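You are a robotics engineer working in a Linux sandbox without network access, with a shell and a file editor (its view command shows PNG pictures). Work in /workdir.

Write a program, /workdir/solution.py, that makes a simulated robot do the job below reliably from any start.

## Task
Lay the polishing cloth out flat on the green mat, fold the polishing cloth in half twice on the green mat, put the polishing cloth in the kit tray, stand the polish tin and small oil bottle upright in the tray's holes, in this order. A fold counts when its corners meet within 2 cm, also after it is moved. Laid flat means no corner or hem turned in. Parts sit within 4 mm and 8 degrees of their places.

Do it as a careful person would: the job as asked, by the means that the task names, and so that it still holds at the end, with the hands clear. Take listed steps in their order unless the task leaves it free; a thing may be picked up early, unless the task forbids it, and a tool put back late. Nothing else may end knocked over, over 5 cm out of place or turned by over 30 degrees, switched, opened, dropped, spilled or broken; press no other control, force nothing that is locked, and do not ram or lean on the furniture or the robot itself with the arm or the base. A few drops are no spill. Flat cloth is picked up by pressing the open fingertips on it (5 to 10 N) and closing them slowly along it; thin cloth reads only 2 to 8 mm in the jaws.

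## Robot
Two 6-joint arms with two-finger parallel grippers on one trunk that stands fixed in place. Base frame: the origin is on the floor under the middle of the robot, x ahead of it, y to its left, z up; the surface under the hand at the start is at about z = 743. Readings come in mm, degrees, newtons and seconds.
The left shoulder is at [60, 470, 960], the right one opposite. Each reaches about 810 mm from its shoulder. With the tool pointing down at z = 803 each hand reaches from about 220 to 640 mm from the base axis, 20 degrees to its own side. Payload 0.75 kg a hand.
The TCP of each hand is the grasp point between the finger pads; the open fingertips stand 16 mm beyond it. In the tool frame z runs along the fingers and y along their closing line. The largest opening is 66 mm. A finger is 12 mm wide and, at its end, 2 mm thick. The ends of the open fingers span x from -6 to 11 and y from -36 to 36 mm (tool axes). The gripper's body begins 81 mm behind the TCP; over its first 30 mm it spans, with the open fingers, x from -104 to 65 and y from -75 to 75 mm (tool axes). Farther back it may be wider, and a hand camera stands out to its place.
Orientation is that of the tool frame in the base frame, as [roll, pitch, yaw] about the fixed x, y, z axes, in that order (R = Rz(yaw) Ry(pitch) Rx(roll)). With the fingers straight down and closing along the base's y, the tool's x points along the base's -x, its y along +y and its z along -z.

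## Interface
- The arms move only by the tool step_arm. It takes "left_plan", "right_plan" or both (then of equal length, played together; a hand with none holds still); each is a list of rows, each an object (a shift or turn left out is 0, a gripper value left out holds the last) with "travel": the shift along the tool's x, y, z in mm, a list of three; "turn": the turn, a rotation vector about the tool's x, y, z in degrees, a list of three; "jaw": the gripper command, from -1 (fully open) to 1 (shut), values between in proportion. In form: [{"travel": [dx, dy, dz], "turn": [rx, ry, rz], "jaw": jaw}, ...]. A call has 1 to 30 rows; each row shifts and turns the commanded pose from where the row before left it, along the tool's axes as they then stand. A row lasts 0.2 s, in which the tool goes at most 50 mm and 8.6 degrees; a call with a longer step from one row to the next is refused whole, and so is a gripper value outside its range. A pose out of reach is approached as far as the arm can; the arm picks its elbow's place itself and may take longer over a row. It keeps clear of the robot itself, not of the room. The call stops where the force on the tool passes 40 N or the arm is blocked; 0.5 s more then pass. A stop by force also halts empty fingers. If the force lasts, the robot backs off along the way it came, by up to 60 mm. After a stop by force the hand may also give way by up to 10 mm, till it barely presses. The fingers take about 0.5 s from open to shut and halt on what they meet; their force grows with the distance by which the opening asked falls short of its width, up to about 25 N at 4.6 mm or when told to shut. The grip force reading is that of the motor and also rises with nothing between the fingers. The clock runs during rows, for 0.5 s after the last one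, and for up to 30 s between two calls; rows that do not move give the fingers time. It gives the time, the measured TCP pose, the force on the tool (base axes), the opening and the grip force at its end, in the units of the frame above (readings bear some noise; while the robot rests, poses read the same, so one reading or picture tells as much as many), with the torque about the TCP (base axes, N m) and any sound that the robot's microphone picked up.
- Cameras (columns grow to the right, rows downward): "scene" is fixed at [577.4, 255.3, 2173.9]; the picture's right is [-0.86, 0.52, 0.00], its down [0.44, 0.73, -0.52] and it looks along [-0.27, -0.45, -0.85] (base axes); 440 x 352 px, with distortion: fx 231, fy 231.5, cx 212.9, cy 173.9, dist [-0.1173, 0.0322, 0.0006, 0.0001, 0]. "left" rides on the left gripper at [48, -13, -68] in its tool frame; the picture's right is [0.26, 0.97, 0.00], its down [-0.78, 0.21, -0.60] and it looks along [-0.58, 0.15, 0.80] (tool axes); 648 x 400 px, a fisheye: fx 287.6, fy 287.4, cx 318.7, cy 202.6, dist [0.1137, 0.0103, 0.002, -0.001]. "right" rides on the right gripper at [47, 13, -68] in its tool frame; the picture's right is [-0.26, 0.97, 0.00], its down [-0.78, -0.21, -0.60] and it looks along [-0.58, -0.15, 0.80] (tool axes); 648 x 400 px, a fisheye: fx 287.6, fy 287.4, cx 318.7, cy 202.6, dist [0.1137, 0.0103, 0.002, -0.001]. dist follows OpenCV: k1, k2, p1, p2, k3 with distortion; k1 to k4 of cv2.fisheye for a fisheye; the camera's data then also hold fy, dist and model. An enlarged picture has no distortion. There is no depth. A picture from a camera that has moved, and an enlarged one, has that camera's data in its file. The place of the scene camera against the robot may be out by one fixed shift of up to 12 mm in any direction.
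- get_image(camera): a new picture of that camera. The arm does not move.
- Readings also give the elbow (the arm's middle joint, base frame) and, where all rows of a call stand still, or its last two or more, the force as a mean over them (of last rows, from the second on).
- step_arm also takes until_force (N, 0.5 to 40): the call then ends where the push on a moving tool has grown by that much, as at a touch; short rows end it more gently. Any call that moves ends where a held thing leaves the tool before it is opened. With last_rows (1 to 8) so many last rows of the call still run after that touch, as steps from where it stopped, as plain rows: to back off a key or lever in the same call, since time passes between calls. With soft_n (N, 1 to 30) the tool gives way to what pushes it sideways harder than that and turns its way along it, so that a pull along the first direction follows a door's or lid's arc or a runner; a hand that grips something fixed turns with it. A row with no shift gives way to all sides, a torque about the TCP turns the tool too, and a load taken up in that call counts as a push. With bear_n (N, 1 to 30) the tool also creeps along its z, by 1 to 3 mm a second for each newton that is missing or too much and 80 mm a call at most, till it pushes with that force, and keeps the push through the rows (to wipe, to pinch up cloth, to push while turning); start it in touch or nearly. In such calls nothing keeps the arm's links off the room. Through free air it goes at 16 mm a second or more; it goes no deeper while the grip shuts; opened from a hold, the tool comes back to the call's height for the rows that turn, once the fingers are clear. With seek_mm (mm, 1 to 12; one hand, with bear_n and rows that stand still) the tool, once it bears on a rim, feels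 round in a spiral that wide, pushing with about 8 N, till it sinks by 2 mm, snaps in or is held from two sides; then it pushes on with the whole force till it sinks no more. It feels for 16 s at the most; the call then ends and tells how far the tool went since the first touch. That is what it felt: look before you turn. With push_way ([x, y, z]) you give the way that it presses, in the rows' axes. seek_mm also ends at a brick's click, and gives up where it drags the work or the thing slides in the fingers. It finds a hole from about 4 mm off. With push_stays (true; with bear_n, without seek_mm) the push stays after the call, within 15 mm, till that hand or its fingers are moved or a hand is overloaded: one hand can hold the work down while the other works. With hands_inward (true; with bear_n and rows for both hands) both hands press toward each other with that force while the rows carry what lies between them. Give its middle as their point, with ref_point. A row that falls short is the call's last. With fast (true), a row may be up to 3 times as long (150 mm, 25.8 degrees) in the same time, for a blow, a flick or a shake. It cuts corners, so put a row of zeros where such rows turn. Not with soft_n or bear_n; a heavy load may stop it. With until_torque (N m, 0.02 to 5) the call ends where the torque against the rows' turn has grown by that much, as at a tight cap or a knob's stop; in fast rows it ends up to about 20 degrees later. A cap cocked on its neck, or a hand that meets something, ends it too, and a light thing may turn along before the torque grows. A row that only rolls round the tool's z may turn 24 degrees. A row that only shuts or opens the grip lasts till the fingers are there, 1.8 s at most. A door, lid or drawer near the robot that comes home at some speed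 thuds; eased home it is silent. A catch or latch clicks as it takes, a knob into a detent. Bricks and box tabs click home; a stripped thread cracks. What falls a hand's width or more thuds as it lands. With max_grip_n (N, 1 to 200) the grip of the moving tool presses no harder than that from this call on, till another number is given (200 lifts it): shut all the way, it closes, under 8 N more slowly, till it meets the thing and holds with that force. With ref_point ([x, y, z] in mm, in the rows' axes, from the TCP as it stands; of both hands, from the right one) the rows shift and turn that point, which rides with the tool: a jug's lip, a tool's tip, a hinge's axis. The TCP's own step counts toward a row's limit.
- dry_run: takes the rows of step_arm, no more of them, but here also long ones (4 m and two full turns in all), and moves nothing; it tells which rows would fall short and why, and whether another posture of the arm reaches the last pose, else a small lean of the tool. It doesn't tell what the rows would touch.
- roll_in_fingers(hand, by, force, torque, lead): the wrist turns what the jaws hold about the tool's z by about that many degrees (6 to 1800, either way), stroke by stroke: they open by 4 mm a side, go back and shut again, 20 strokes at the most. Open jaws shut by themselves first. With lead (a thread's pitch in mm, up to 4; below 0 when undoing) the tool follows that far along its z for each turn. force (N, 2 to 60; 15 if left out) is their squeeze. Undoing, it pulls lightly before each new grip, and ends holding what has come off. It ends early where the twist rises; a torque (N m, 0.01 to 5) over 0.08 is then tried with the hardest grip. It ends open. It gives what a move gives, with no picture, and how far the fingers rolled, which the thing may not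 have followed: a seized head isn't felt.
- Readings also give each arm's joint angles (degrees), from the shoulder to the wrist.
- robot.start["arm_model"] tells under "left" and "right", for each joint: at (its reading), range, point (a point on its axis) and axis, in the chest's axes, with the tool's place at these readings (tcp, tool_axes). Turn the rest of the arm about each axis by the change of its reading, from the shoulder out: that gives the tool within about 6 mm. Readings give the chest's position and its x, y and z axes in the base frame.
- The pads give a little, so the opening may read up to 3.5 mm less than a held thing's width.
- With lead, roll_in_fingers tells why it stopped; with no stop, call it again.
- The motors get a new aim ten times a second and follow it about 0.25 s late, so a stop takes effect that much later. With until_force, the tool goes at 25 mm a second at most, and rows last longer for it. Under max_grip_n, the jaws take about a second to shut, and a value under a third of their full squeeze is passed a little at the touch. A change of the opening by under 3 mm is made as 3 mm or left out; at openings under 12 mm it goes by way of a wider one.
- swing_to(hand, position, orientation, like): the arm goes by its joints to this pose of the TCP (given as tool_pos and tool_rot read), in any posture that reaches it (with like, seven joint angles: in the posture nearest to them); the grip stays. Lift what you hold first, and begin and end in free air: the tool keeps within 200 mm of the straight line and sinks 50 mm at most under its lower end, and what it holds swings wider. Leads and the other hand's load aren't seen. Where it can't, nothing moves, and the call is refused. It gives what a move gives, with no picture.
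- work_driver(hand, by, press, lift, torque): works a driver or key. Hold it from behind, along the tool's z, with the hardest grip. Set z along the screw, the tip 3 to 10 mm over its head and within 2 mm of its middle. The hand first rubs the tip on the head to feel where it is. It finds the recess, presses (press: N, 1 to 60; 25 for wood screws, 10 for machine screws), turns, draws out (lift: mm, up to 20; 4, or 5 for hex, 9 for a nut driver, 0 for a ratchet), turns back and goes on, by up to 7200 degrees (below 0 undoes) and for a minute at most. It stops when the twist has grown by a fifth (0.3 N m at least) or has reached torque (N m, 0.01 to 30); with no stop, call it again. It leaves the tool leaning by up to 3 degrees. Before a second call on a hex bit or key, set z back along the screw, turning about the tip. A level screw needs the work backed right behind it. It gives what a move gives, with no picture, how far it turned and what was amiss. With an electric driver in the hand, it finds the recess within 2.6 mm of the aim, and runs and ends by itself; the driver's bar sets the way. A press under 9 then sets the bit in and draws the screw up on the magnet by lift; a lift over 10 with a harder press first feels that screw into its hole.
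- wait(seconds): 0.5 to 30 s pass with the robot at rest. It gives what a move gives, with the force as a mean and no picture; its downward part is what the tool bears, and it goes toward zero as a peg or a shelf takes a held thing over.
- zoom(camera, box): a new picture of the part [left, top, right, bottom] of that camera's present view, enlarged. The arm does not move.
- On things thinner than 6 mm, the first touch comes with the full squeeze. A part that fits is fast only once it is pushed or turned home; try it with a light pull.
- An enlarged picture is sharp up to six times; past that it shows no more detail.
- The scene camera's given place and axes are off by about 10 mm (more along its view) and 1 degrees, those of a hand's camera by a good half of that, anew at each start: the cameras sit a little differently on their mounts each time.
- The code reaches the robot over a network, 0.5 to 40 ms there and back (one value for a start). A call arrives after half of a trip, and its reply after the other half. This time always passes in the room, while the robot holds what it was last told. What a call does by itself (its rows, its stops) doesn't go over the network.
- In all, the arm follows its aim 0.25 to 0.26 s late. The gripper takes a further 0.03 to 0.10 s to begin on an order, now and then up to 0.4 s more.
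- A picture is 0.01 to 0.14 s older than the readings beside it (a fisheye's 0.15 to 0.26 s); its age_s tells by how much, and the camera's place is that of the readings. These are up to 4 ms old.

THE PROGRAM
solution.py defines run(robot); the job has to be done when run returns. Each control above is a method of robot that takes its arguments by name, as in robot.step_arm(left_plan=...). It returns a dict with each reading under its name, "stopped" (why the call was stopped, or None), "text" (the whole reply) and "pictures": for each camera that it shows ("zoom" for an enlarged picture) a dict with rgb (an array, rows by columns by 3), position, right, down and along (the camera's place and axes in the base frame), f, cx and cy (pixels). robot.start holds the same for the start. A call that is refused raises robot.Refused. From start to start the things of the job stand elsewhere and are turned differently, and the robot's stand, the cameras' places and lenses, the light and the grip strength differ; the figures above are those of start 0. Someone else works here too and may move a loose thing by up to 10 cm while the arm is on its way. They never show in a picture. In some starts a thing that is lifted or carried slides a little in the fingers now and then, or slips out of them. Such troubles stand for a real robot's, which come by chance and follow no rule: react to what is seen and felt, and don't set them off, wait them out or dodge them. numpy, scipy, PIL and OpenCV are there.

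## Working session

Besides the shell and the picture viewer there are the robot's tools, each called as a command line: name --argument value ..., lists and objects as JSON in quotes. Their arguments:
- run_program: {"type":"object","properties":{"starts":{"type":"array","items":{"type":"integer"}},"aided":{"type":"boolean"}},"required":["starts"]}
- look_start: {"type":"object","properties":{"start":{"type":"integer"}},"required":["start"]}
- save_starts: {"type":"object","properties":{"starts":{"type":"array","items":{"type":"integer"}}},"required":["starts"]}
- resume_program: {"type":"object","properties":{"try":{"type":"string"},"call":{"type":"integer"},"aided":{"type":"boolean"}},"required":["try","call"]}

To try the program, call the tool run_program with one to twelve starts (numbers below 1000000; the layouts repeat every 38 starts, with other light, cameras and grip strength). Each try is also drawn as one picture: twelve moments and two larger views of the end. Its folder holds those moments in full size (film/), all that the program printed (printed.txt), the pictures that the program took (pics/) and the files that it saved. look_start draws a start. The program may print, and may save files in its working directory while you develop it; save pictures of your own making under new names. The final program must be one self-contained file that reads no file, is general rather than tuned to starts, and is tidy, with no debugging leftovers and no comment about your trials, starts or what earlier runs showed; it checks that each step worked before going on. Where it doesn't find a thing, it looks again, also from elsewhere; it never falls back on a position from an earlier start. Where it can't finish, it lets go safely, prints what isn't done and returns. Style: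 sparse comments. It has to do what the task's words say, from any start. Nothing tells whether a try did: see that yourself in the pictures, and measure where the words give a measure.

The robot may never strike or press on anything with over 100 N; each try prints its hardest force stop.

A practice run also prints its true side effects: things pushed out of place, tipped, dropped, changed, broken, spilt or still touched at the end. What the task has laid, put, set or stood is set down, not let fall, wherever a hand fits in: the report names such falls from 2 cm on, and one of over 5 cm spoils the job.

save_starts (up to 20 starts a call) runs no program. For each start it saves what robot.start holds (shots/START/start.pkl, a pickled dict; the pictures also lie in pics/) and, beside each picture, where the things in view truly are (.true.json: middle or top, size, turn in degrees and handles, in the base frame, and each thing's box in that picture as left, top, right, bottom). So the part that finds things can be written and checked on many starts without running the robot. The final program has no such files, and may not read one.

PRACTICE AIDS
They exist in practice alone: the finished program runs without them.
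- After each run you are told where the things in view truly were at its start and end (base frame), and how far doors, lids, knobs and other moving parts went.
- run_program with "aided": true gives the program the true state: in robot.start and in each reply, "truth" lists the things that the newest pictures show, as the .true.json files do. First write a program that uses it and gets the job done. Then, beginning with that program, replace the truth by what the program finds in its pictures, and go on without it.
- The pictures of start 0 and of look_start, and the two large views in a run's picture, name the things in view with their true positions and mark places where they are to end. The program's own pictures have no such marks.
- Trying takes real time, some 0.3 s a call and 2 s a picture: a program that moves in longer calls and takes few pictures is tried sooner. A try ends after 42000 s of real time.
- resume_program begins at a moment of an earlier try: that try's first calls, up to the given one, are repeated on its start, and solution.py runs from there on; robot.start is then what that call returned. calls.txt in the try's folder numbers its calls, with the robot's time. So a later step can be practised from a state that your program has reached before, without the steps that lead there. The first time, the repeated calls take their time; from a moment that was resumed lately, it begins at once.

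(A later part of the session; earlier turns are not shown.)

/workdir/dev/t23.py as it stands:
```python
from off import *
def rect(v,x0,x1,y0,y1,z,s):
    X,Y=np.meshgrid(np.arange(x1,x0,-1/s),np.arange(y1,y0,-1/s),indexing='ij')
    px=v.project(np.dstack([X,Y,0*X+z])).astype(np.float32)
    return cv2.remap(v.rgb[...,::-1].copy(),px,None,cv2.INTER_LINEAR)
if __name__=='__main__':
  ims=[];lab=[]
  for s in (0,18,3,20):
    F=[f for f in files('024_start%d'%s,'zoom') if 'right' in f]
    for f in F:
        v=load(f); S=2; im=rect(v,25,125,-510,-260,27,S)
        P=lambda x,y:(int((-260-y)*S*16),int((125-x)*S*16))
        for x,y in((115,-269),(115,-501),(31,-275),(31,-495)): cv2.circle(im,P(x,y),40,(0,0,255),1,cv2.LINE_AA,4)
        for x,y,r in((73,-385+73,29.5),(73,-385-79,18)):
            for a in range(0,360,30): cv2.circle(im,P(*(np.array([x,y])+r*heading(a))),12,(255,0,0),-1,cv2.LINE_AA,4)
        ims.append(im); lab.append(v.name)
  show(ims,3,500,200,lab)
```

```bash
cd /workdir && cat src/d_rig.py src/e_clothsight.py
```

```text
# ---------------------------------------------------------------- moving and looking

class Rig:
    """Both arms and their cameras."""

    PLATE_EDGE = np.array([182.0, 0.0, 835.0])
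    LEANS = np.moveaxis(np.mgrid[-90:91:6.0, -90:91:6.0], 0, -1)

    def __init__(self, robot):
        self.robot = robot
        self.arms = {hand: Arm(hand, robot.start) for hand in HANDS}
        self.lenses = {hand: Lens(robot.start["pictures"][hand]) for hand in HANDS}
        self.calibration = Calibration(self.arms)
        self.casts = {}
        self.things = {}
        self.at_rest = True

    @property
    def front(self):
        """The spot before the robot where both hands work best."""
        return (self.arms["left"].root + self.arms["right"].root) / 2 + [370, 0]

    def send(self, joints, gaps=None, **options):
        """Plays rows of joint commands; tells whether the robot stopped short of their end."""
        paths = {hand: np.vstack([self.arms[hand].command, rows]) for hand, rows in joints.items()}
        parts = np.ceil(leg_lengths({hand: self.arms[hand].tool(path) for hand, path in paths.items()}, 48, 8.2))
        marks = np.concatenate([[0], *(row + np.arange(1, count + 1) / count for row, count in enumerate(parts))])
        plans = {}
        for hand, path in paths.items():
            tools = self.arms[hand].tool(np.transpose([np.interp(marks, np.arange(len(path)), q) for q in path.T]))
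            plans[hand] = [{"travel": step[:3, 3].round(6).tolist(), "turn": vec_rot(step[:3, :3]).round(6).tolist()}
                           for step in np.linalg.inv(tools[:-1]) @ tools[1:]]
            if gaps and hand in gaps:
                openings = np.atleast_1d(gaps[hand])
                for row, gap in zip(plans[hand], np.interp(marks[1:] - 1, np.arange(len(openings)), openings)):
                    row["jaw"] = float(1 - 2 * gap / FULL_GAP)
            self.arms[hand].command = path[-1]
        for first in range(0, len(marks) - 1, 30):
            reply = self.read(self.robot.step_arm(
                **{hand + "_plan": plan[first:first + 30] for hand, plan in plans.items()}, **options))
            if reply["stopped"] or "out of reach" in reply["text"]:
                self.anchor(joints)
                return True
        return False

    def read(self, reply, at_rest=False):
        self.at_rest = at_rest
        for arm in self.arms.values():
            arm.read(reply)
        return reply

    def anchor(self, hands):
        """Holds the hands where they are, by a command that does not build on the ones before."""
        for hand in hands:
            arm = self.arms[hand]
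            arm.goal, arm.lead = arm.joints.copy(), np.zeros(6)
            arm.command = arm.aim(arm.goal, 0)
            tool = arm.tool(arm.command)
            angles = Rotation.from_matrix(tool[:3, :3]).as_euler("xyz", degrees=True)
            try:
                self.read(self.robot.swing_to(hand=hand, position=tool[:3, 3].tolist(),
                                              orientation=angles.tolist(), like=arm.posture))
            except self.robot.Refused:
                arm.command = arm.joints.copy()

    def follow(self, joints, gaps=None, press=0.0):
        """Follows joint paths; gaps and press may change from row to row."""
        return self.send({hand: [self.arms[hand].aim(*row) for row in zip(path, np.broadcast_to(press, len(path)))]
                          for hand, path in joints.items()}, gaps)

    def jaws(self, hands, gaps, press=0.0):
        """Takes the jaws through these gaps, with the hands standing still."""
        return self.follow({hand: [self.arms[hand].goal] * len(gaps) for hand in hands}, dict.fromkeys(hands, gaps), press)

    def room(self, hand, joints):
        """Clearance of an arm from the bench, the robot's own plate and the things about."""
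        arm = self.arms[hand]
        balls = arm.balls(joints)
        plate = apply(arm.base, self.PLATE_EDGE)
        gaps = [balls[..., 2:, 2] - arm.RADII[2:], norm(np.maximum((balls - plate)[..., ::2], 0)) - arm.RADII]
        for centre, half, top in self.things.values():
            outside = np.concatenate([np.abs(balls[..., :2] - centre) - half, balls[..., 2:] - top], -1)
            gaps.append(norm(np.maximum(outside, 0)) - arm.RADII)
        return np.concatenate(gaps, -1).min(-1)

    def apart(self, joints):
        """Clearance between the arms; one that is not named stands still."""
        left, right = (arm.balls(joints.get(hand, arm.goal)) for hand, arm in self.arms.items())
        gaps = norm(left[..., :, None, :] - right[..., None, :, :]) - Arm.RADII - Arm.RADII[:, None]
        return gaps.min((-1, -2))

    def feasible(self, poses, slack=0.0):
        """Which of the hands' poses are within reach and clear of everything."""
        joints = {hand: self.arms[hand].solve(T) for hand, T in poses.items()}
        ok = self.apart(joints) > 10 - 5 * slack
        for hand, T in poses.items():
            ok = ok & (self.arms[hand].margin(T) > -slack) & (self.room(hand, joints[hand]) > 6 - 3 * slack)
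        return ok

    def clear_above(self, hand, poses):
        """Which poses the hand can go straight down to, with the other one at rest."""
        away = {OTHER[hand]: self.arms[OTHER[hand]].home}
        return np.all([self.feasible({hand: shifted(poses, z * UP), **away}) for z in (-2, 65)], 0)

    def move(self, ways, speed=150.0, gaps=None, rest=0, ease=False, close=False):
        """Moves the hands together along straight lines through their lists of poses.

        A close move is a short one that is meant to come near things."""
        ways = {hand: [self.arms[hand].target, *np.reshape(way, (-1, 4, 4))] for hand, way in ways.items()}
        times = np.r_[0, np.cumsum(leg_lengths(ways, 0.2 * speed, 6))]
        count = int(np.ceil(times[-1])) + 3 * ease
        pace = np.minimum(np.minimum(np.arange(count), np.arange(count)[::-1]) + 1, 4 if ease else 1)
        ticks = np.r_[np.cumsum(pace) / pace.sum(), np.ones(rest)] * times[-1]
        poses = {hand: along(way, np.interp(ticks, times, np.arange(len(times)))) for hand, way in ways.items()}
        if not close and not self.feasible({hand: T[min(2, count - 1):] for hand, T in poses.items()}, slack=3).all():
            raise Failure("a move was out of reach or in the way of something")
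        return self.follow({hand: self.arms[hand].solve(T) for hand, T in poses.items()}, gaps)

    def settle(self, hand, pose, tolerance):
        """Comes down to a pose aslant, so that the joints' friction repeats, till the hand is there."""
        arm = self.arms[hand]
        for _ in range(4):
            self.move({hand: [shifted(pose, at(6 * heading(arm.outward(pose[:3, 3]) + 90), 14)), pose]}, 45, close=True)
            self.trim([hand])
            if norm((arm.pose - pose)[:2, 3]) < tolerance:
                return

    def seek(self, hand):
        """Lets the robot feel for a hole with what the hand holds."""
        self.send({hand: [self.arms[hand].command] * 3}, bear_n=6, seek_mm=5)
        self.anchor([hand])

    def strains(self, hand, ideal, partner=None):
        """Costs of a grid of leans from an ideal pose, and the grid's two axes.

        With the other hand's fingertips at partner, leaning about the line to it is cheap."""
        arm, point = self.arms[hand], ideal[:3, 3]
        line = heading(arm.outward(point)) if partner is None else (partner - point)[:2]
        axes = unit([at(line, 0), at(perp(line), 0)])
        poses = frame(point, rot_vec(self.LEANS.reshape(-1, 2) @ axes) @ ideal[:3, :3])
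        joints = arm.solve(poses)
        if partner is None:
            spare = self.apart({hand: joints}) - 20
        else:
            spare = norm(line) / 2 - 7 - ((arm.balls(joints) - point) @ axes[0] + arm.RADII)[:, :len(arm.BALLS)].max(1)
        short = np.maximum([4 - arm.margin(poses, roll=False), 6 - self.room(hand, joints) / 2, -spare / 2], 0).sum(0)
        costs = norm(self.LEANS / [70, 70 if partner is None else 40]) ** 2
        return costs + 0.3 * short.reshape(costs.shape) ** 2, axes

    def leaning(self, hand, ideals, partners):
        """Poses near the ideal ones that lean smoothly, and no more than reach and room need."""
        costs, axes = zip(*(self.strains(hand, T, partner) for T, partner in zip(ideals, partners)))
        size = len(self.LEANS)
        totals = [(norm(self.LEANS) / 16) ** 2 + costs[0]]
        steps = -(norm(self.LEANS[size // 2 - 2:size // 2 + 3, size // 2 - 2:size // 2 + 3]) / 16) ** 2
        for cost in costs[1:]:
            totals.append(ndimage.grey_erosion(totals[-1], structure=steps, mode="nearest") + cost)
        leans = []
        for total in totals[::-1]:
            step = (norm(self.LEANS - leans[-1]) / 16) ** 2 if leans else 0
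            leans.append(self.LEANS.reshape(-1, 2)[np.argmin(total + step)])
        leans = ndimage.gaussian_filter1d(leans[::-1], 0.7, axis=0, mode="nearest")
        poses = frame(ideals[:, :3, 3], rot_vec(np.einsum("ni,nij->nj", leans, axes)) @ ideals[:, :3, :3])
        return self.arms[hand].within_limits(poses)

    def steer(self, ways):
        """Close-set poses along lists of ideal poses, leant to stay within reach."""
        ways = {hand: [self.arms[hand].target, *np.reshape(way, (-1, 4, 4))] for hand, way in ways.items()}
        counts = np.ceil(leg_lengths(ways, 22, 8))
        marks = np.concatenate([leg + np.arange(1, count + 1) / count for leg, count in enumerate(counts)])
        ideals = {hand: along(way, marks) for hand, way in ways.items()}
        return {hand: self.leaning(hand, T, ideals[OTHER[hand]][:, :3, 3] if len(ways) == 2 else [None] * len(T))
                for hand, T in ideals.items()}

    def route(self, stages):
        """Joint paths through these stages, or None if they come too near something."""
        here = {hand: arm.goal for hand, arm in self.arms.items()}
        legs = []
        for stage in stages:
            count = 1
            for hand, end in stage.items():
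                tools = self.arms[hand].chain(np.linspace(here[hand], end, 21))
                steps = np.linalg.inv(tools[:-1]) @ tools[1:]
                count = max(count, norm(steps[:, :3, 3]).max() / 1.9, norm(vec_rot(steps[:, :3, :3])).max() / 0.31)
            ticks = np.cumsum(np.r_[0, np.ones(int(count + 0.4)), 0.5, 0.15])[:, None]
            legs.append({hand: q + (stage.get(hand, q) - q) * ticks / ticks[-1] for hand, q in here.items()})
            here.update(stage)
            checks = [(self.apart(legs[-1]), 25)]
            for hand in stage:
                checks.append((self.room(hand, legs[-1][hand]), 25))
                checks.append((self.arms[hand].place(legs[-1][hand])[:, 2, 3], 100))
            if any(gaps.min() < min(wanted, gaps[0] - 5, gaps[-1] - 5) for gaps, wanted in checks):
                return None
        moving = {hand for stage in stages for hand in stage}
        return {hand: np.vstack([leg[hand][1:] for leg in legs]) for hand in moving}

    def swing(self, poses, gaps=None):
        """Moves the hands through free air by their joints, by a detour if need be."""
        ends = {hand: self.arms[hand].solve(pose) for hand, pose in poses.items()}
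        homes = {hand: self.arms[hand].solve(self.arms[hand].home) for hand in poses}
        singly = [{hand: end} for hand, end in ends.items()]
        plans = [[ends], singly, singly[::-1]]
        for share in (0.15, 0.3, 0.6, 1.0):
            plans.append([{hand: share * homes[hand] + (1 - share) * (self.arms[hand].goal + end) / 2
                           for hand, end in ends.items()}, ends])
        for order in itertools.permutations(poses):
            backs = [{hand: np.r_[self.arms[hand].goal[0], homes[hand][1:5], self.arms[hand].goal[5]]} for hand in order]
            fronts = {hand: np.r_[end[0], homes[hand][1:5], end[5]] for hand, end in ends.items()}
            plans.append([*backs, fronts, *singly])
        for detours in np.random.default_rng(0).normal([0, -15, 10, 0, 0, 0], [12, 10, 20, 10, 10, 30], (80, 2, 6)):
            plans.append([{hand: np.clip(end + detour, self.arms[hand].low, self.arms[hand].high)
                           for (hand, end), detour in zip(ends.items(), detours)}, ends])
        for stages in plans:
            joints = self.route(stages)
            if joints:
                if self.follow(joints, gaps):
                    raise Failure("an arm was stopped on its way")
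                self.trim(joints, 0.5)
                return
        raise Failure("no clear way for the arms")

    def withdraw(self, hands=HANDS):
        """Raises the hands and takes them to their places of rest."""
        low = {hand: self.arms[hand] for hand in hands if self.arms[hand].target[2, 3] < 60}
        if low:
            self.move({hand: shifted(arm.target, UP * (70 - arm.target[2, 3])) for hand, arm in low.items()})
        away = {hand: self.arms[hand].home for hand in hands if not np.allclose(self.arms[hand].target, self.arms[hand].home, atol=1)}
        if away:
            self.swing(away)

    def trim(self, hands, share=1.0):
        """After a move in free air, makes up for what the hands fell short by."""
        for hand in hands:
            arm = self.arms[hand]
            arm.bias = np.clip(arm.bias + share * (arm.goal - arm.joints), -1.5, 1.5)

    def look(self, hand, learn=True):
        """A picture from a hand; where the mat is in it, the calibration learns from it."""
        arm = self.arms[hand]
        if not self.at_rest:
            self.read(self.robot.wait(seconds=0.5), at_rest=True)
        picture = self.robot.get_image(camera=hand)["pictures"][hand]
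        view = View(picture, arm.pose @ arm.eye, self.casts.get(hand))
        known = len(self.calibration.shots[hand])
        found = learn and fit_grid(view, *((15, 5) if known < 4 else (4, 1)))
        if not found:
            return view
        pose, covariance = found
        self.casts[hand] = view.cast
        shifts = fit_cells(view, pose, 300 if known < 1 else 60)
        strays = norm(shifts + pose[:2, 3] - view.pose[:2, 3])
        if len(shifts) == 1 and known < 4 or len(shifts) and known >= 3 and strays.min() < 7:
            view.pose = shifted(pose, at(shifts[np.argmin(strays)], 0))
            self.calibration.add(hand, view.pose, covariance)
            self.calibration.fit()
        return view

    def zoom(self, hand, view, points):
        """An enlarged picture of the part of a view, just taken, that holds these points."""
        pixels = view.project(points)
        low, high = np.maximum(pixels.min(0), 0), np.minimum(pixels.max(0), view.lens.size)
        if (high - low).min() < 10:
            return view
        picture = self.robot.zoom(camera=hand, box=[int(x) for x in (*low, *high)])["pictures"]["zoom"]
        return View(picture, view.pose, view.cast)

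    def viewpoint(self, hand, point, distance, yaw, slant, row=85):
        """Hand pose that shows the point in this picture row, looking along yaw at this slant."""
        arm, lens = self.arms[hand], self.lenses[hand]
        ray = arm.eye[:3, :3] @ lens.rays([lens.centre[0], row])
        right = unit(arm.eye[:3, 0] - ray * (ray @ arm.eye[:3, 0]))
        sight = hand_pose(point, yaw, slant)[..., :3, :3]
        R = sight @ np.array([np.cross(right, ray), right, ray])
        return frame(point - distance * sight[..., 2] - R @ arm.eye[:3, 3], R)

    def hidden(self, hand, poses, points, joints):
        """For each pose, the share of the points that its camera misses, with the other arm at joints."""
        arm, other, lens = self.arms[hand], self.arms[OTHER[hand]], self.lenses[hand]
        points = np.vstack([points, 0.4 * (points + np.roll(points, 1, 0)) + 0.2 * points.mean(0)])
        eyes = (poses @ arm.eye)[:, None, :3, 3]
        sights = unit(points - eyes)
        rays = sights @ poses[:, :3, :3]
        outside = (np.abs(lens.pixels(rays @ arm.eye[:3, :3]) - lens.size / 2) > lens.size / 2 - 6).any(-1)
        jaws = arm.eye[:3, 3] + rays * ((np.sign(rays[..., 1:2]) * 32 - arm.eye[1, 3]) / rays[..., 1:2])
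        fingers = (jaws[..., 2] < 3) & (np.abs(jaws[..., 0]) < 12 - 0.25 * jaws[..., 2])
        plate = apply(arm.base, self.PLATE_EDGE) - eyes
        ledge = sights[..., 0] * plate[..., 2] / sights[..., 2] < plate[..., 0]
        limbs = (norm(np.cross(other.balls(joints) - eyes[:, :, None], sights[:, :, None])) < other.RADII).any(-1)
        return (outside | fingers | ledge | limbs).mean(1)

    def lookout(self, hand, points, turn=0.0, partner=None):
        """A near and steep pose from which the hand sees the points, with the other hand at partner."""
        arm, other = self.arms[hand], self.arms[OTHER[hand]]
        centre = (points.min(0) + points.max(0)) / 2
        turns, slants, distances = (a.ravel() for a in np.mgrid[-45:46:15, 16:65:6, 220:561:40])
        poses = np.vstack([self.viewpoint(hand, centre, distances[:, None], arm.outward(centre) + turn + turns, slants, row)
                           for row in (90, 115, 140)])
        cost = np.tile(slants + 0.3 * np.abs(turns) + distances / 10, 3)
        partner = other.target if partner is None else partner
        joints = {hand: arm.solve(poses), other.hand: other.solve(partner)}
        ok = (arm.margin(poses) > 1) & (self.room(hand, joints[hand]) > 25) & (self.apart(joints) > 35)
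        if not ok.any():
            return None
        return poses[ok][np.argmin(cost[ok] + 250 * self.hidden(hand, poses[ok], points, joints[other.hand]))]

    def inspect(self, hand, points, turn=0.0):
        """Takes a hand to where it sees the points; returns an enlarged view of them, or None."""
        pose = self.lookout(hand, points, turn)
        if pose is None:
            return None
        self.swing({hand: pose}, {hand: FULL_GAP})
        return self.zoom(hand, self.look(hand), np.vstack([ring_of(p, 20, z) for p in points for z in (0, 60)]))

    def calibrate(self):
        """Looks at the mat from a spread of postures."""
        # x and y of the point looked at, distance, turn from the arm's direction, slant
        stations = [(0, 60, 450, 0, 22), (-40, 120, 380, 50, 15), (40, 130, 380, -45, 20),
                    (-120, 170, 260, 85, 15), (60, 180, 260, 0, 35), (-130, 170, 240, -70, 15),
                    (-140, 170, 230, 0, -12), (-60, 100, 420, 20, 10), (0, 150, 330, -20, 30),
                    (-100, 150, 300, 40, 25), (-80, 140, 300, -50, 5)]
        for x, y, distance, turn, slant in stations:
            poses = {}
            for hand, arm in self.arms.items():
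                point = np.array([x, SIDE[hand] * y, 0.0])
                options = self.viewpoint(hand, point, distance, arm.outward(point) + SIDE[hand] * turn,
                                         slant + np.arange(0, 30, 5))
                options = options[(arm.margin(options) > 0) & (self.room(hand, arm.solve(options)) > 15)]
                if len(options) and len(self.calibration.shots[hand]) < 7:
                    poses[hand] = options[0]
            if len(poses) == 2 and not self.feasible(poses):
                hand = min(HANDS, key=lambda h: -len(self.calibration.shots[h]))
                poses[hand] = self.arms[hand].home
            if poses and self.feasible(poses):
                self.swing(poses, dict.fromkeys(poses, FULL_GAP))
                for hand in poses:
                    self.look(hand)
        if min(len(shots) for shots in self.calibration.shots.values()) < 4:
            raise Failure("the green mat was not found")
# ---------------------------------------------------------------- seeing the cloth

class ClothMap:
    """A view laid onto the mat's plane at 1 mm a pixel, with the cloth and its hem marked."""

    HALF = 360
    LEVEL = 2.0

    def __init__(self, view, centre=(0, 0)):
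        self.view = view
        self.origin = np.round(centre[:2]) - self.HALF
        places = np.moveaxis(np.mgrid[:2 * self.HALF, :2 * self.HALF], 0, -1) + self.origin
        pixels = view.project(np.dstack([places, np.full(places.shape[:2], self.LEVEL)])).astype(np.float32)
        layers = np.dstack([view.over_red, view.over_blue, view.light]).astype(np.float32)
        self.over_red, self.over_blue, self.light = cv2.split(cv2.remap(layers, pixels, None, cv2.INTER_LINEAR))
        warm = (self.over_blue - self.over_red > 0.72) & (self.over_red < 0.1) & (self.light > 2.9)
        yellow = warm & (self.over_blue > 0.85) & (self.over_red > -0.35)
        labels, count = ndimage.label(warm)
        votes = np.bincount(labels[yellow], minlength=count + 1)
        self.cloth = (votes > max(150, 0.02 * votes.max()))[labels]
        self.bare = ~self.cloth & (self.light > 2.9) & ((self.over_red > 0.3) | (self.light > 4.3))
        self.area = self.cloth.sum()
        redness = -self.over_red / np.maximum(self.over_blue - self.over_red, 0.5)
        self.redness = redness - (np.median(redness[self.cloth]) if self.area else 0)
        self.hem = np.clip((self.redness - 0.05) / 0.12, 0, 1) * grow(self.cloth, 1)

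    def sample(self, layer, points):
        index = np.moveaxis(np.asarray(points) - self.origin, -1, 0)
        return ndimage.map_coordinates(np.asarray(layer, np.float32), index, order=1)

    def points(self):
        return np.argwhere(self.cloth) + self.origin

    def outline(self):
        """The outline at 1 mm steps, anticlockwise, with its inward normals."""
        contours, _ = cv2.findContours(self.cloth.astype(np.uint8), cv2.RETR_EXTERNAL, cv2.CHAIN_APPROX_NONE)
        ring = max(contours, key=cv2.contourArea)[:, 0, ::-1].astype(np.float32)
        ring = ring if cv2.contourArea(ring, True) > 0 else ring[::-1]
        ring = ndimage.gaussian_filter1d(ring, 1.2, axis=0, mode="wrap")
        run = np.r_[0, np.cumsum(norm(np.diff(ring, axis=0)))]
        ring = np.stack([np.interp(np.arange(run[-1]), run, c) for c in ring.T], 1) + self.origin
        return ring, perp(unit(np.roll(ring, -4, 0) - np.roll(ring, 4, 0)))

    def border(self, point, inward, reach):
        """How far inward of a point the outline runs that faces this way near it; or None."""
        if self.area < 500:
            return None
        ring, normals = self.outline()
        near = (np.abs((ring - point) @ perp(inward)) < 14) & (np.abs((ring - point) @ inward) < reach)
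        near &= (normals @ inward > 0.75) & (self.sample(self.bare, ring - 5 * normals) > 0.5)
        return np.median((ring[near] - point) @ inward) if near.sum() > 8 else None

    def corner(self, guess, ways, reach):
        """The corner near a guess whose hems run along these two ways; or None."""
        for span in (reach + 20, 24):
            offsets = [self.border(guess + span * other, way, reach) for way, other in (ways, ways[::-1])]
            if None in offsets:
                return None
            guess = guess + np.dot(offsets, ways)
        return guess


class Spots:
    """Places along a map's outline, graded by how likely a pinch there takes one hem alone."""

    PITCH = 4

    def __init__(self, sheet, other):
        self.openness = min(sheet.area, other.area) / CLOTH ** 2
        ring, inward = sheet.outline()
        depths = np.arange(1, 5)[:, None, None]

        def nearby(values, size=13):
            return ndimage.uniform_filter1d(values.astype(float), size, mode="wrap")

        def angle(near, far):
            ahead, behind = (np.roll(ring, far * s, 0) - np.roll(ring, near * s, 0) for s in (-1, 1))
            return (bearing(behind) - bearing(ahead)) % 360

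        hem = sheet.sample(sheet.hem, ring + depths * inward).max(0)
        bare = sheet.sample(sheet.bare, ring - (2 * depths + 4) * inward).mean(0)
        creases = np.clip(np.hypot(*np.gradient(blur(sheet.light, 1.0))) / 0.06 - 0.5, 0, 1)
        flaws = sheet.sample(np.where(sheet.cloth, np.maximum(sheet.hem, creases), 1),
                             ring + np.arange(8, 24, 2)[:, None, None] * inward).mean(0)
        raised = cKDTree(other.outline()[0]).query(ring)[0]
        grade = nearby(hem) * nearby(bare) * np.exp(-3 * nearby(flaws) - ((angle(0, 12) - 178) / 50) ** 2)
        grade *= (0.25 + 0.75 * np.exp(-(nearby(raised) / 5) ** 2)) * (1 - nearby(other.sample(other.bare, ring + 5 * inward)))
        corner = nearby(hem, 41) * np.exp(-((angle(4, 18) - 88) / 30) ** 2)
        notch = np.clip((angle(2, 14) - 200) / 70, 0, 0.85)
        self.points, self.inward, self.hem, self.grade, self.corner, self.notch = (
            a[::self.PITCH] for a in (ring, inward, nearby(hem, 5), grade, corner, notch))

    def runs(self):
        """Pairs of spots that may share a hem: their indices, their distance along it, and their worth."""
        count = len(self.points)
        first = np.arange(count)[:, None]
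        steps = np.arange(min(count // 2, 380 // self.PITCH))
        last = (first + steps) % count
        hem = np.cumsum(self.hem[last], 1) / (steps + 1)
        breaks = np.roll(np.maximum.accumulate(np.maximum(self.corner, self.notch)[last] * (steps > 2), 1), 2, 1)
        length = np.broadcast_to(steps * self.PITCH, last.shape)
        worth = np.interp(length, [90, 200, 270, 295, 320, 380], [0, 0.55, 0.8, 1, 1, 0.7])
        worth *= np.abs(hem) ** 1.5 * (1 - breaks) * np.sqrt(np.abs(self.grade[first] * self.grade[last]))
        worth *= np.minimum(norm(self.points[last] - self.points[first]) / (length + 1), 1) ** (14 * max(self.openness - 0.27, 0))
        return np.broadcast_to(first, last.shape).ravel(), last.ravel(), length.ravel(), worth.ravel()


class Patch:
    """The cloth as a four-sided patch, from maps that share their origin."""

    def __init__(self, sheets):
        whole = copy.copy(sheets[0])
        whole.cloth = np.any([sheet.cloth for sheet in sheets], 0)
        whole.cloth &= ~np.any([shrink(sheet.bare, 1) for sheet in sheets], 0)
        whole.hem = np.max([sheet.hem for sheet in sheets], 0)
        ring, inward = whole.outline()
        box = cv2.boxPoints(cv2.minAreaRect(ring.astype(np.float32)))
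        self.corners = box[np.argsort(bearing(box - box.mean(0)))].astype(float)
        for _ in range(2):
            nearest = np.argmin(self.depths(ring), 1)
            if np.bincount(nearest, minlength=4).min() > 20:
                lines = np.array([cv2.fitLine(ring[nearest == side].astype(np.float32), cv2.DIST_L1, 0, 0.01, 0.01)[:, 0]
                                  for side in range(4)], float)
                lines = np.c_[perp(lines[:, :2]), -(perp(lines[:, :2]) * lines[:, 2:]).sum(1)]
                meets = np.cross(np.roll(lines, 1, 0), lines)
                if np.abs(meets[:, 2]).min() > 0.7:
                    self.corners = meets[:, :2] / meets[:, 2:]
        self.sheets = sheets
        self.ring = ring
        self.centre = self.corners.mean(0)
        self.middles = (np.roll(self.corners, -1, 0) + self.corners) / 2
        self.middles += np.diag(self.depths(ring[cKDTree(ring).query(self.middles)[1]]))[:, None] * self.inward
        self.sides = norm(np.roll(self.corners, -1, 0) - self.corners)
        self.area = whole.cloth.sum()
        self.blunt = cKDTree(ring).query(self.corners)[0]
        self.ragged = np.abs(self.depths(ring).min(1)).max()
        hem = whole.sample(whole.hem, ring + np.arange(0, 6)[:, None, None] * inward).max(0) > 0.4
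        self.hemmed = np.bincount(nearest, hem, 4) / (np.bincount(nearest, minlength=4) + 1e-9)
        strays = np.sort(self.depths(np.argwhere(whole.cloth & (whole.hem > 0.7)) + whole.origin).min(1))
        self.stray = strays[-15] if len(strays) > 15 else 0.0

    @property
    def inward(self):
        return perp(unit(np.roll(self.corners, -1, 0) - self.corners))

    def depths(self, points):
        """How far inside each of the sides the points lie."""
        return ((points[:, None] - self.corners) * self.inward).sum(-1)

    @property
    def unevenness(self):
        """Below 1 if the cloth lies open with no corner or hem turned in."""
        return max((CLOTH - self.sides.min()) / 14, self.blunt.max() / 11, self.ragged / 10,
                   (1 - self.hemmed.min()) / 0.12, self.stray / 13)
```

```bash
cd /workdir && cat dev/hook.py dev/e18.py dev/sp.py dev/t43.py dev/off.py dev/ed.py dev/lg.sh dev/t40.py
```

```text
# ======== development hooks (never part of the final program)
import pickle, time, os, sys, traceback
np.set_printoptions(precision=1,suppress=True,linewidth=200)
class Spy:
    def __init__(s,robot):
        s.r=robot; s.start=robot.start; s.Refused=robot.Refused; s.last=dict(robot.start); s.n=0; s.f=open('log.txt','w'); s.t0=time.time(); s.rig=None; s.mat=None
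        os.makedirs('v',exist_ok=True); s.note_truth(robot.start)
    def note_truth(s,r):
        for t in r.get('truth',[]):
            if t['name']=='green mat': s.mat=np.array(t['top'])
            if t['name']=='kit tray' and 'top' in t and s.mat is None: s.mat=np.array(t['top'])+[79,385,-2]
    def __getattr__(s,name):
        def f(**k):
            try: r=getattr(s.r,name)(**k)
            except s.Refused as e: s.log('STOP refused',name,e); raise
            s.n+=1; s.last.update(r); s.note_truth(r)
            if name in('get_image','zoom'): s.pic=list(r['pictures'].values())[0]
            if r.get('stopped'): s.log('STOP',name,r['stopped'][:60])
            if 'out of reach' in r.get('text',''): s.log('STOP short',r['text'].split('out of reach')[1][30:130])
            return r
        return f
    def log(s,*a): print('[%d t%.0f r%.0f]'%(s.n,s.last.get('clock',0),time.time()-s.t0),*a,file=s.f,flush=True)
    def truth(s,name='polishing cloth',key='own_corners'):
        for t in s.last.get('truth',[]):
            if t['name']==name and key in t:
                v=np.array(t[key]); return v-s.mat if v.ndim and v.shape[-1]==3 and key!='size' else v
SPY=None
def log(*a): SPY.log(*a)
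def _dump(kind,hand,view):
    p={k:v for k,v in SPY.pic.items() if k!='rgb'}
    cv2.imwrite('v/%04d_%s.png'%(SPY.n,hand),view.rgb[...,::-1])
    pickle.dump(dict(p=p,pose=view.pose,cast=view.cast,hand=hand,kind=kind,truth=SPY.last.get('truth'),mat=SPY.mat,arms={h:(a.pose,a.gap,a.eye) for h,a in SPY.rig.arms.items()},stack=[f.name for f in traceback.extract_stack()[-7:-2]]),open('v/%04d_%s.pkl'%(SPY.n,hand),'wb'))
_look,_zoom=Rig.look,Rig.zoom
def look_(self,hand,*a,**k):
    arm=self.arms[hand]; before=arm.pose@arm.eye; n=len(self.calibration.shots[hand]); tip=np.linalg.inv(arm.eye)
    v=_look(self,hand,*a,**k); _dump('look',hand,v)
    d=((v.pose-before)@tip)[:3,3]
    if VERB or norm(d)>3 and n>6: log('look',hand,'learnt' if len(self.calibration.shots[hand])>n else 'NOT learnt',d)
    return v
def zoom_(self,hand,*a,**k):
    v=_zoom(self,hand,*a,**k); _dump('zoom',hand,v); return v
Rig.look,Rig.zoom=look_,zoom_
VERB=False
def checkpoint(rig,tag,**extra):
    d={k:v for k,v in rig.__dict__.items() if k!='robot'}
    pickle.dump((d,SPY.n,SPY.mat,SPY.start,extra),open('ck_%d.pkl'%SPY.n,'wb')); log('CHECKPOINT',tag)
def begin(robot,ck=None):
    global SPY
    SPY=Spy(robot)
    if ck is None: rig=Rig(SPY); extra={}
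    else:
        d,SPY.n,SPY.mat,SPY.start,extra=_Un(open('/workdir/runs/'+ck,'rb')).load()
        rig=Rig.__new__(Rig); rig.__dict__.update(d); rig.robot=SPY
        for a in rig.arms.values():
            if not hasattr(a,'posture'): a.posture=list(robot.start.get(a.hand+'_joint angles',SPY.start[a.hand+'_joint angles']))
            if not hasattr(a,'low'): a.low=np.maximum(a.limits[:,0]+4,[-120,-30,32,-100,14,-168]); a.high=np.minimum(a.limits[:,1]-2,[120,70,165,100,124,168])
            if not hasattr(a,'bias'): a.bias=np.zeros(6); a.command=a.command-a.SAG*a.burden(a.goal); a.lead=np.sign(a.lead)
    SPY.rig=rig; SPY.extra=extra
    return rig
class _Un(pickle.Unpickler):
    def find_class(s,m,n): return globals()[n] if n in globals() and isinstance(globals()[n],type) and not m.startswith(('numpy','scipy')) else super().find_class(m,n)
import types as _t
_m=_t.ModuleType('devmod'); sys.modules['devmod']=_m
for _k,_v in list(globals().items()):
    if isinstance(_v,type) and _v.__module__==Rig.__module__ and _v is not Rig: _v.__module__='devmod'; setattr(_m,_k,_v)
Rig.__module__='devmod'; _m.Rig=Rig
def snap(tag='',c=(0,0,60),half=(270,270,80)):
    """scene zoom for my own eyes"""
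    p=SPY.start['pictures']['scene']; T=SPY.rig.arms['left'].base@camera_frame(p)
    u=Lens(p).pixels(apply(np.linalg.inv(T),np.array(c)+np.array(list(itertools.product((-1,1),repeat=3)))*half))
    m=u.mean(0); u=m+(u-m)*.72
    r=SPY.zoom(camera='scene',box=[int(x) for x in (*np.maximum(u.min(0),0),*np.minimum(u.max(0),[440,352]))])
    os.makedirs('s',exist_ok=True); cv2.imwrite('s/%04d_%s.png'%(SPY.n,tag),r['pictures']['zoom']['rgb'][...,::-1])
    t=SPY.truth()
    log('snap',tag,None if t is None else t.astype(int).tolist(),SPY.truth(key='lies_open'),'gaps',[a.gap for a in SPY.rig.arms.values()])
def true_things(rig):
    for t in SPY.start.get('truth',[]):
        if 'foot_top_z' in t and t['name'] in('polish tin','small oil bottle'): rig.things[t['name']]=((np.array(t['centre'])-SPY.mat)[:2],np.array(t['size'][:2])/2,t['foot_top_z'][1]-743)
    rig.things['tray']=(np.array([-40,-385.]),np.array([155,116.]),27)
def guarded(f):
    def run(robot):
        try: f(robot)
        except Exception as e:
            log(traceback.format_exc()); print('EXC',repr(e)[:200])
    return run
def traced(cls,name,fmt=None):
    f=getattr(cls,name)
    def g(self,*a,**k):
        r=f(self,*a,**k); log(name,fmt(self,r,*a) if fmt else r); return r
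    setattr(cls,name,g)
def gaps_(): return [a.gap for a in SPY.rig.arms.values()]
def yt(T): return T[:3,3].astype(int).tolist(),int(bearing(-T[:2,0])),int(np.degrees(np.arccos(-T[2,2])))
traced(ClothWork,'pinch',lambda s,r,P,*a:(r,gaps_(),[(h[0],*yt(T)) for h,T in P.items()]))
traced(ClothWork,'lay_out',lambda s,r,g,L:(r,int(L),int(s.bar[4]),gaps_()))
traced(ClothWork,'trail')
traced(Rig,'jaws',lambda s,r,H,*a:[(h[0],(s.arms[h].pose-s.arms[h].target)[:3,3],s.arms[h].force.round(),s.arms[h].gap) for h in H])
def ps(P): return 'u%.2f'%P.unevenness,P.sides.round(),'b',P.blunt.round(),'r%.0f s%.0f a%.2f'%(P.ragged,P.stray,P.area/CLOTH**2),(P.hemmed*100).round()
_send=Rig.send
def send_(self,joints,*a,**k):
    r=_send(self,joints,*a,**k)
    with open('send.pkl','ab') as f:
        for h in joints:
            m=self.arms[h]; pickle.dump(dict(n=SPY.n,h=h,cmd=m.command,q=m.joints,goal=m.goal,lead=m.lead,F=m.force,gap=m.gap,T=m.target,P=m.pose,stop=r,rows=np.array(joints[h]),by=[x.name for x in traceback.extract_stack()[-7:-1]]),f)
    return r
Rig.send=send_
_pi=Patch.__init__
def pi_(s,*a,**k): _pi(s,*a,**k); t=SPY.truth(); s.sheets[0].view.rgb.shape[:2]!=(400,648) and log('patch',*ps(s),None if t is None else t.astype(int).tolist(),SPY.truth(key='lies_open'))
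Patch.__init__=pi_
_rel=ClothWork.release
def rel_(s,hands,*a,**k):
    if SNAP:
        for h in hands: s.rig.look(h,False)
    return _rel(s,hands,*a,**k)
ClothWork.release=rel_; SNAP=True
_feas=Rig.feasible
def feas_(s,poses,slack=0.0):
    ok=_feas(s,poses,slack)
    if slack and not np.all(ok):
        J={h:s.arms[h].solve(T) for h,T in poses.items()}; i=np.argmin(ok)
        log('INFEASIBLE rows',np.flatnonzero(~ok),'of',len(ok),'apart %.0f'%s.apart(J).min(),[(h,T[i,:3,3],J[h][i],'m%.0f r%.0f'%(s.arms[h].margin(T).min(),s.room(h,J[h]).min())) for h,T in poses.items()])
    return ok
Rig.feasible=feas_
_cl=climb; QS=[0]
def climb(*a): r=_cl(*a); QS.append(round(float(r[1]),2)); return r
def tf(part):
    t=SPY.truth(part.name,'centre'); return None if t is None else (t-[0,0,part.height/2],SPY.truth(part.name,'tilt'))
traced(Part,'find',lambda s,r,*a:(s.name,r,QS[-1],tf(s)))
_ft=fit_tray
def fit_tray(*a): r=_ft(*a); log('tray',r[0][:2,3],'%.1f q%.2f'%(bearing(r[0][:2,0]),r[1])); return r
traced(Rig,'settle',lambda s,r,h,T,*a:(s.arms[h].pose-T)[:3,3])
traced(Rig,'seek',lambda s,r,h:(s.arms[h].pose[:3,3],SPY.last['text'][:300]))
for _n in('grasp','carry','set_down','insert'): traced(KitWork,_n,lambda s,r,h,*a:(h,r,s.arms[h].gap,s.arms[h].pose[:3,3],s.arms[h].force))
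traced(KitWork,'seated')
traced(ClothWork,'fold',lambda s,r,*a:bool(r)); traced(ClothWork,'lifts_stack'); traced(ClothWork,'find_edge',lambda s,r,h,g,w:(h,r-g)); traced(ClothMap,'corner',lambda s,r,g,*a:(r,None if r is None else r-g)); traced(ClothWork,'pack',lambda s,r,*a:r)
@guarded
def run(robot):
    global SNAP
    SNAP=False
    rig=begin(robot); rig.calibrate(); true_things(rig); W=ClothWork(rig); W.TRIES=6
    for cycle in range(2):
        if time.time()-SPY.t0>1100: break
        SNAP=False; P=W.spread(); checkpoint(rig,'flat',P=P); SNAP=True
        try:
            if W.fold(P,[1,0]):
                P=W.survey(); checkpoint(rig,'strip',P=P)
                if W.fold(P,[0,1],['right']): P=W.survey(); checkpoint(rig,'packet',P=P)
        except Failure as e: log(traceback.format_exc()[-600:])
        W.let_down()
# compact summary of runs: sp.py 'RUN*' [verbose from fold on]
import sys,glob,re,os,ast,numpy as np
def mis(C,a):
    C=np.array(C,float); D=np.linalg.norm(C[:,None]-C,axis=-1)
    return [int(x) for x in min([D[0,1],D[2,3]],[D[0,3],D[1,2]],key=sum)] if a>.38 else int(D.max())
for d in sorted(sum([glob.glob('/workdir/runs/'+p) for p in sys.argv[1].split(',')],[])):
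    o=[]; folding=False
    for l in open(d+'/log.txt'):
        m=re.match(r'\[(\d+) t(\d+) r\d+\] (\w+) ?(.*)',l)
        if not m:
            if re.match(r'[\w.]*(Error|Failure|Refused)',l): o.append(l.strip()[-70:])
            continue
        n,t,k,r=m.groups(); c=lambda s:re.sub(r' +',' ',re.sub(r"[(),']|\.(?=[ \]])|np\.|_(?= )",'',s)).replace('[ ','[')
        if k=='patch':
            u=float(re.match(r'u([\d.]+)',r)[1]); a=float(re.search(r' a(\d\.\d+)',r)[1]); T=re.search(r'\[\[.*\]\]',r)
            if folding: o.append('<%s %s MIS %s>'%(n,c(r[r.index('['):T.start() if T else r.rindex(']')+1]),T and mis(ast.literal_eval(T[0]),a)))
            else: o.append('<%s a%.2f%s>'%(n,a,' u%.1f'%u if u<3 else ''))
        elif k=='pinch': o.append('p'+c(re.search(r'\[.*?\]',r)[0]))
        elif k=='lay_out': folding=False; o.append('lay'+('' if 'True' in r else 'FAIL')+'/'.join(c(r).split()[1:3]))
        elif k in('fold','pack','trail','unpack','seated','insert','lifts_stack'): folding=k in('fold','pack'); o.append(k+('FAIL' if 'False' in r else ''))
        elif k=='STOP' and 'held thing' not in r: o.append('STOP%s %s'%(n,r[:70]))
        elif k=='INFEASIBLE': o.append('INF%s %s'%(n,' '.join(re.findall(r'apart -?\d+|m-?\d+ r-?\d+',r))))
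    print(os.path.basename(d)[9:]+':',*o,'t'+t)
# surveyed cloth after a logged event with the true corners: t43 'RUN*' event halfx halfy scale cols [which view]
from off import *
from t23 import rect
import re
ims=[];lab=[]; hx,hy,s,cols=map(float,sys.argv[3:7])
for run in sorted(sum([glob.glob('/workdir/runs/'+p) for p in sys.argv[1].split(',')],[])):
    run=os.path.basename(run); F=files(run,'zoom'); on=False
    for l in open('/workdir/runs/%s/log.txt'%run):
        if re.search(r'\] '+sys.argv[2],l): on=True
        m=re.match(r'\[(\d+) .*\] patch u([\d.]+)',l)
        if m and on:
            on=False; n=int(m[1]); v=load([f for f in F if int(os.path.basename(f)[:4])<=n][-1]); c=ClothMap(v).points(); c=(c.min(0)+c.max(0))/2
            im=cv2.resize(rect(v,c[0]-hx,c[0]+hx,c[1]-hy,c[1]+hy,3,2*s),None,fx=.5,fy=.5,interpolation=cv2.INTER_AREA); T=truth(v)
            for t,col in zip(T if T is not None else [],((255,0,0),(0,0,255),(255,255,255),(255,0,255))):
                u=(int((c[1]+hy-t[1])*s),int((c[0]+hx-t[0])*s)); cv2.circle(im,u,2,col,-1); cv2.putText(im,'%d'%t[2],(u[0]+3,u[1]+11),0,.35,col,1)
            ims.append(im); lab.append('%s/%d'%(run[9:],n))
show(ims,int(cols),int(2*hy*s),int(2*hx*s),lab); print(len(ims))
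import sys,glob,pickle,os,time
sys.path.insert(0,'/workdir'); sys.path.insert(0,'/workdir/dev')
from full import *
from mont import mont
np.set_printoptions(precision=2,suppress=True,linewidth=190)
def load(f):
    f=f[:-4]; d=pickle.load(open(f+'.pkl','rb')); p=dict(d['p']); p['rgb']=cv2.imread(f+'.png')[...,::-1].copy()
    v=View(p,d['pose'],d['cast']); v.meta=d; v.name=f.split('/')[-3].replace('start','')+'/'+f.split('/')[-1]; return v
def meta(f): return pickle.load(open(f[:-4]+'.pkl','rb'))
def files(pat,kind=None,fn=None):
    return [f for f in sorted(glob.glob('/workdir/runs/'+pat+'/v/*.pkl')) if (kind is None or meta(f)['kind']==kind) and (fn is None or fn in meta(f)['stack'])]
def truth(v,name='polishing cloth',key='own_corners'):
    for t in v.meta['truth'] or []:
        if t['name']==name and key in t:
            x=np.array(t[key]); return x-v.meta['mat'] if x.ndim and x.shape[-1]==3 else x
def line(im,v,a,b,col,n=60):
    for u in v.project(np.linspace(a,b,n)): cv2.circle(im,(int(u[0]),int(u[1])),1,col,-1)
def show(ims,cols,w,h,labels=None,name='a'): cv2.imwrite('/workdir/pics/%s.png'%name,mont(ims,cols,w,h,labels))
def sends(run):
    f=open('/workdir/runs/%s/send.pkl'%run,'rb'); o=[]
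    while 1:
        try: o.append(pickle.load(f))
        except EOFError: return o
import types,full
_m=types.ModuleType('devmod'); sys.modules['devmod']=_m; _m.__dict__.update(full.__dict__)
def rig_of(run,k=-1):
    f=sorted(glob.glob('/workdir/runs/%s/ck_*.pkl'%run),key=lambda f:int(f.split('_')[-1][:-4]))[k]
    r=Rig.__new__(Rig); r.__dict__.update(pickle.load(open(f,'rb'))[0])
    for a in r.arms.values():
        if not hasattr(a,'low'): a.low=np.maximum(a.limits[:,0]+4,[-120,-30,32,-100,14,-168]); a.high=np.minimum(a.limits[:,1]-2,[120,70,165,100,124,168])
    return r
def yt(T): return int(bearing(-T[:2,0])),int(np.degrees(np.arccos(-T[2,2])))
import json
def ideal(s):
    st=pickle.load(open('/workdir/shots/%d/start.pkl'%s,'rb')); rig=Rig(types.SimpleNamespace(start=st)); T={}
    for f in glob.glob('/workdir/shots/%d/pics/*.true.json'%s):
        for t in json.load(open(f))['things']: T.setdefault(t['name'],{}).update(t)
    if 'green mat' not in T: return None
    mat=np.array(T['green mat']['top']); rig.mat=mat
    for a in rig.arms.values(): a.base=frame(-mat); a.goal=a.solve(a.home)
    for n in('polish tin','small oil bottle'):
        if n in T: t=T[n]; rig.things[n]=((np.array(t['centre'])-mat)[:2],np.array(t['size'][:2])/2,t['foot_top_z'][1]-743)
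    rig.things['tray']=(np.array([-40,-385.]),np.array([155,116.]),27); return rig
def rep(f,old,new,n=1):
    f='/workdir/'+f; s=open(f).read(); assert s.count(old)>=1,('missing',old[:60]); assert n is None or s.count(old)==n,('many',old[:60]); open(f,'w').write(s.replace(old,new))
def cut(f,a,b,new):
    f='/workdir/'+f; s=open(f).read(); i=s.index(a); j=s.index(b,i+1) if b else len(s); open(f,'w').write(s[:i]+new+s[j:])
def add(f,new): open('/workdir/'+f,'a').write(new)
#!/bin/bash
# lg.sh run pattern [width]
grep -E "$2" /workdir/runs/$1/log.txt | sed -E "s/array//g; s/ r[0-9]+\]/]/; s/ +/ /g; s/\[ /[/g; s/[(),']//g; s/\. / /g; s/small oil //; s/polish //; s/np\.(True|False)_/\1/g; s/np.float64//g" | cut -c1-${3:-150}
# t40.py cols w h run:n[,n..] ...  raw views
from off import *
ims=[];lab=[]
for a in sys.argv[4:]:
    r,ns=a.split(':')
    for n in ns.split(','):
        for f in glob.glob('/workdir/runs/%s/[vs]/%04d_*.png'%(r,int(n))):
            im=cv2.imread(f); ims.append(im); lab.append(r.replace('start','')+'/'+os.path.basename(f)[:-4])
show(ims,*map(int,sys.argv[1:4]),lab)
```

```bash
cd /workdir/dev && python3 t43.py '038*' fold 100 185 1 4; python3 sp.py '038*'
```

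```text
17
10: <34 a0.27> p[1.6 1.6] lay296/295 <61 a0.98 u0.6> p[1.9 1.6] fold <116 [160 327 164 328] b [1 0 2 4] r3 s7 a0.50 [100 100 100 2]  MIS [16, 15]> foldFAIL <125 [160 327 165 328] b [2 1 1 5] r3 s7 a0.50 [100 100 100 2]  MIS [16, 15]> p[1.5 1.3] lay296/297 <150 a0.99 u0.6> p[1.6 1.3] fold <185 [159 323 166 329] b [1 1 2 5] r5 s6 a0.50 [100 100 100 2]  MIS [14, 12]> lifts_stackFAIL lifts_stackFAIL lifts_stackFAIL lifts_stackFAIL p[2.2 34.8] foldFAIL t341
11: <34 a0.28> p[2.2 1.9] lay260/247 <77 a0.98 u0.9> p[1.9 1.9] fold <119 [162 321 166 330] b [1 8 4 4] r6 s8 a0.50 [100 100 100 3]  MIS [15, 6]> foldFAIL <128 [161 321 165 330] b [1 8 4 3] r6 s8 a0.50 [100 100 100 2]  MIS [15, 6]> p[1.6 1.6] lay284/293 <165 a1.01 u0.4> p[2.2 1.6] fold <220 [173 330 163 332] b [5 6 7 2] r6 s10 a0.53 [100 100 99 2]  MIS [8, 26]> lifts_stackFAIL lifts_stack p[2.5 1.9] fold <278 [183 200 166 178] b [2 12 6 12] r18 s33 a0.31 [12 99 100 3]  MIS 80> t390
20: <34 a0.21> p[1.6 1.6] lay280/287 <72 a0.99 u0.5> p[1.6 1.6] fold <107 [166 321 163 329] b [2 2 3 4] r6 s7 a0.51 [100 100 100 2]  MIS [14, 19]> lifts_stack p[1.6 2.0] fold <150 [163 184 187 165] b [1 2 19 6] r15 s38 a0.28 [3 100 100 5]  MIS 56> <159 [162 184 189 165] b [1 2 19 6] r16 s39 a0.29 [4 100 100 5]  MIS 56> STOP160 short  can: row 6 (row 6: the arm would meet the other arm; short by 1 <171 [163 184 186 165] b [1 2 18 5] r15 s38 a0.28 [3 100 100 7]  MIS 56> p[1.6 1.6] lay164/385 <219 a0.66> p[2.0 2.0] lay296/302 <246 a0.99 u0.7> p[1.6 1.6] fold <281 [161 321 158 329] b [2 2 1 4] r4 s9 a0.49 [100 100 100 2]  MIS [16, 7]> lifts_stack p[1.6 1.6] fold <336 [165 189 183 167] b [0 2 17 2] r15 s33 a0.29 [5 100 100 7]  MIS 69> t474
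25: <38 a0.26> p[1.9 1.1] lay144/170 <69 a0.60> p[1.9 1.9] lay220/219 <111 a0.94 u2.4> p[2.2 1.9] lay296/295 <154 a1.00 u0.7> p[1.5 1.9] fold <189 [167 326 158 332] b [3 6 3 2] r6 s10 a0.51 [100 100 100 3]  MIS [6, 21]> lifts_stackFAIL lifts_stackFAIL lifts_stackFAIL lifts_stackFAIL p[1.9 34.8] foldFAIL <273 [391 363 391 363] b [38 23 227 4] r168 s167 a0.57 [100 100 100 18]  MIS [19, 36]> p[1.9 1.9] lay288/296 <306 a1.00 u0.8> p[7.8 2.2] layFAIL284/278 <351 a0.27> p[1.5 65.9] trail <378 a0.29> p[1.9 2.2] lay188/319 <413 a0.91> p[1.9 1.9] lay264/265 <454 a0.98 u2.0> p[1.9 1.9] lay252/261 devmod.Failure: the polishing cloth could not be laid flat t703
28: <34 a0.27> p[1.6 1.6] lay192/212 <82 a0.73> p[1.6 1.2] lay284/300 <109 a1.00 u1.4> p[1.6 1.6] lay244/258 <162 a1.01 u0.7> p[2.0 1.6] fold <197 [164 329 162 331] b [2 2 1 3] r3 s6 a0.51 [100 100 100 2]  MIS [6, 17]> lifts_stackFAIL lifts_stack p[2.0 1.6] fold <252 [168 191 198 165] b [2 1 39 3] r30 s31 a0.29 [1 100 100 1]  MIS 62> <261 [168 190 197 164] b [2 0 38 3] r29 s30 a0.29 [1 100 100 1]  MIS 62> p[2.0 1.2] lay176/147 <291 a0.56> p[2.4 2.0] lay228/302 <348 a0.99 u0.7> p[1.6 1.6] fold <383 [166 326 162 329] b [6 1 6 5] r6 s7 a0.51 [100 100 100 2]  MIS [2, 17]> lifts_stackFAIL lifts_stack p[2.0 2.0] fold <438 [168 192 188 171] b [1 1 27 2] r24 s27 a0.30 [4 100 100 1]  MIS 65> t634
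7: <38 a0.27> p[1.9 1.9] layFAIL296/308 <80 a0.36> p[65.4 3.4] trail <107 a0.29> p[1.5 1.5] lay316/384 <141 a0.49> p[1.1 1.5] layFAIL212/200 <170 a0.30> p[1.5 1.5] lay340/320 <212 a0.43> p[1.9 2.3] lay132/247 devmod.Failure: the polishing cloth could not be laid flat t405
```

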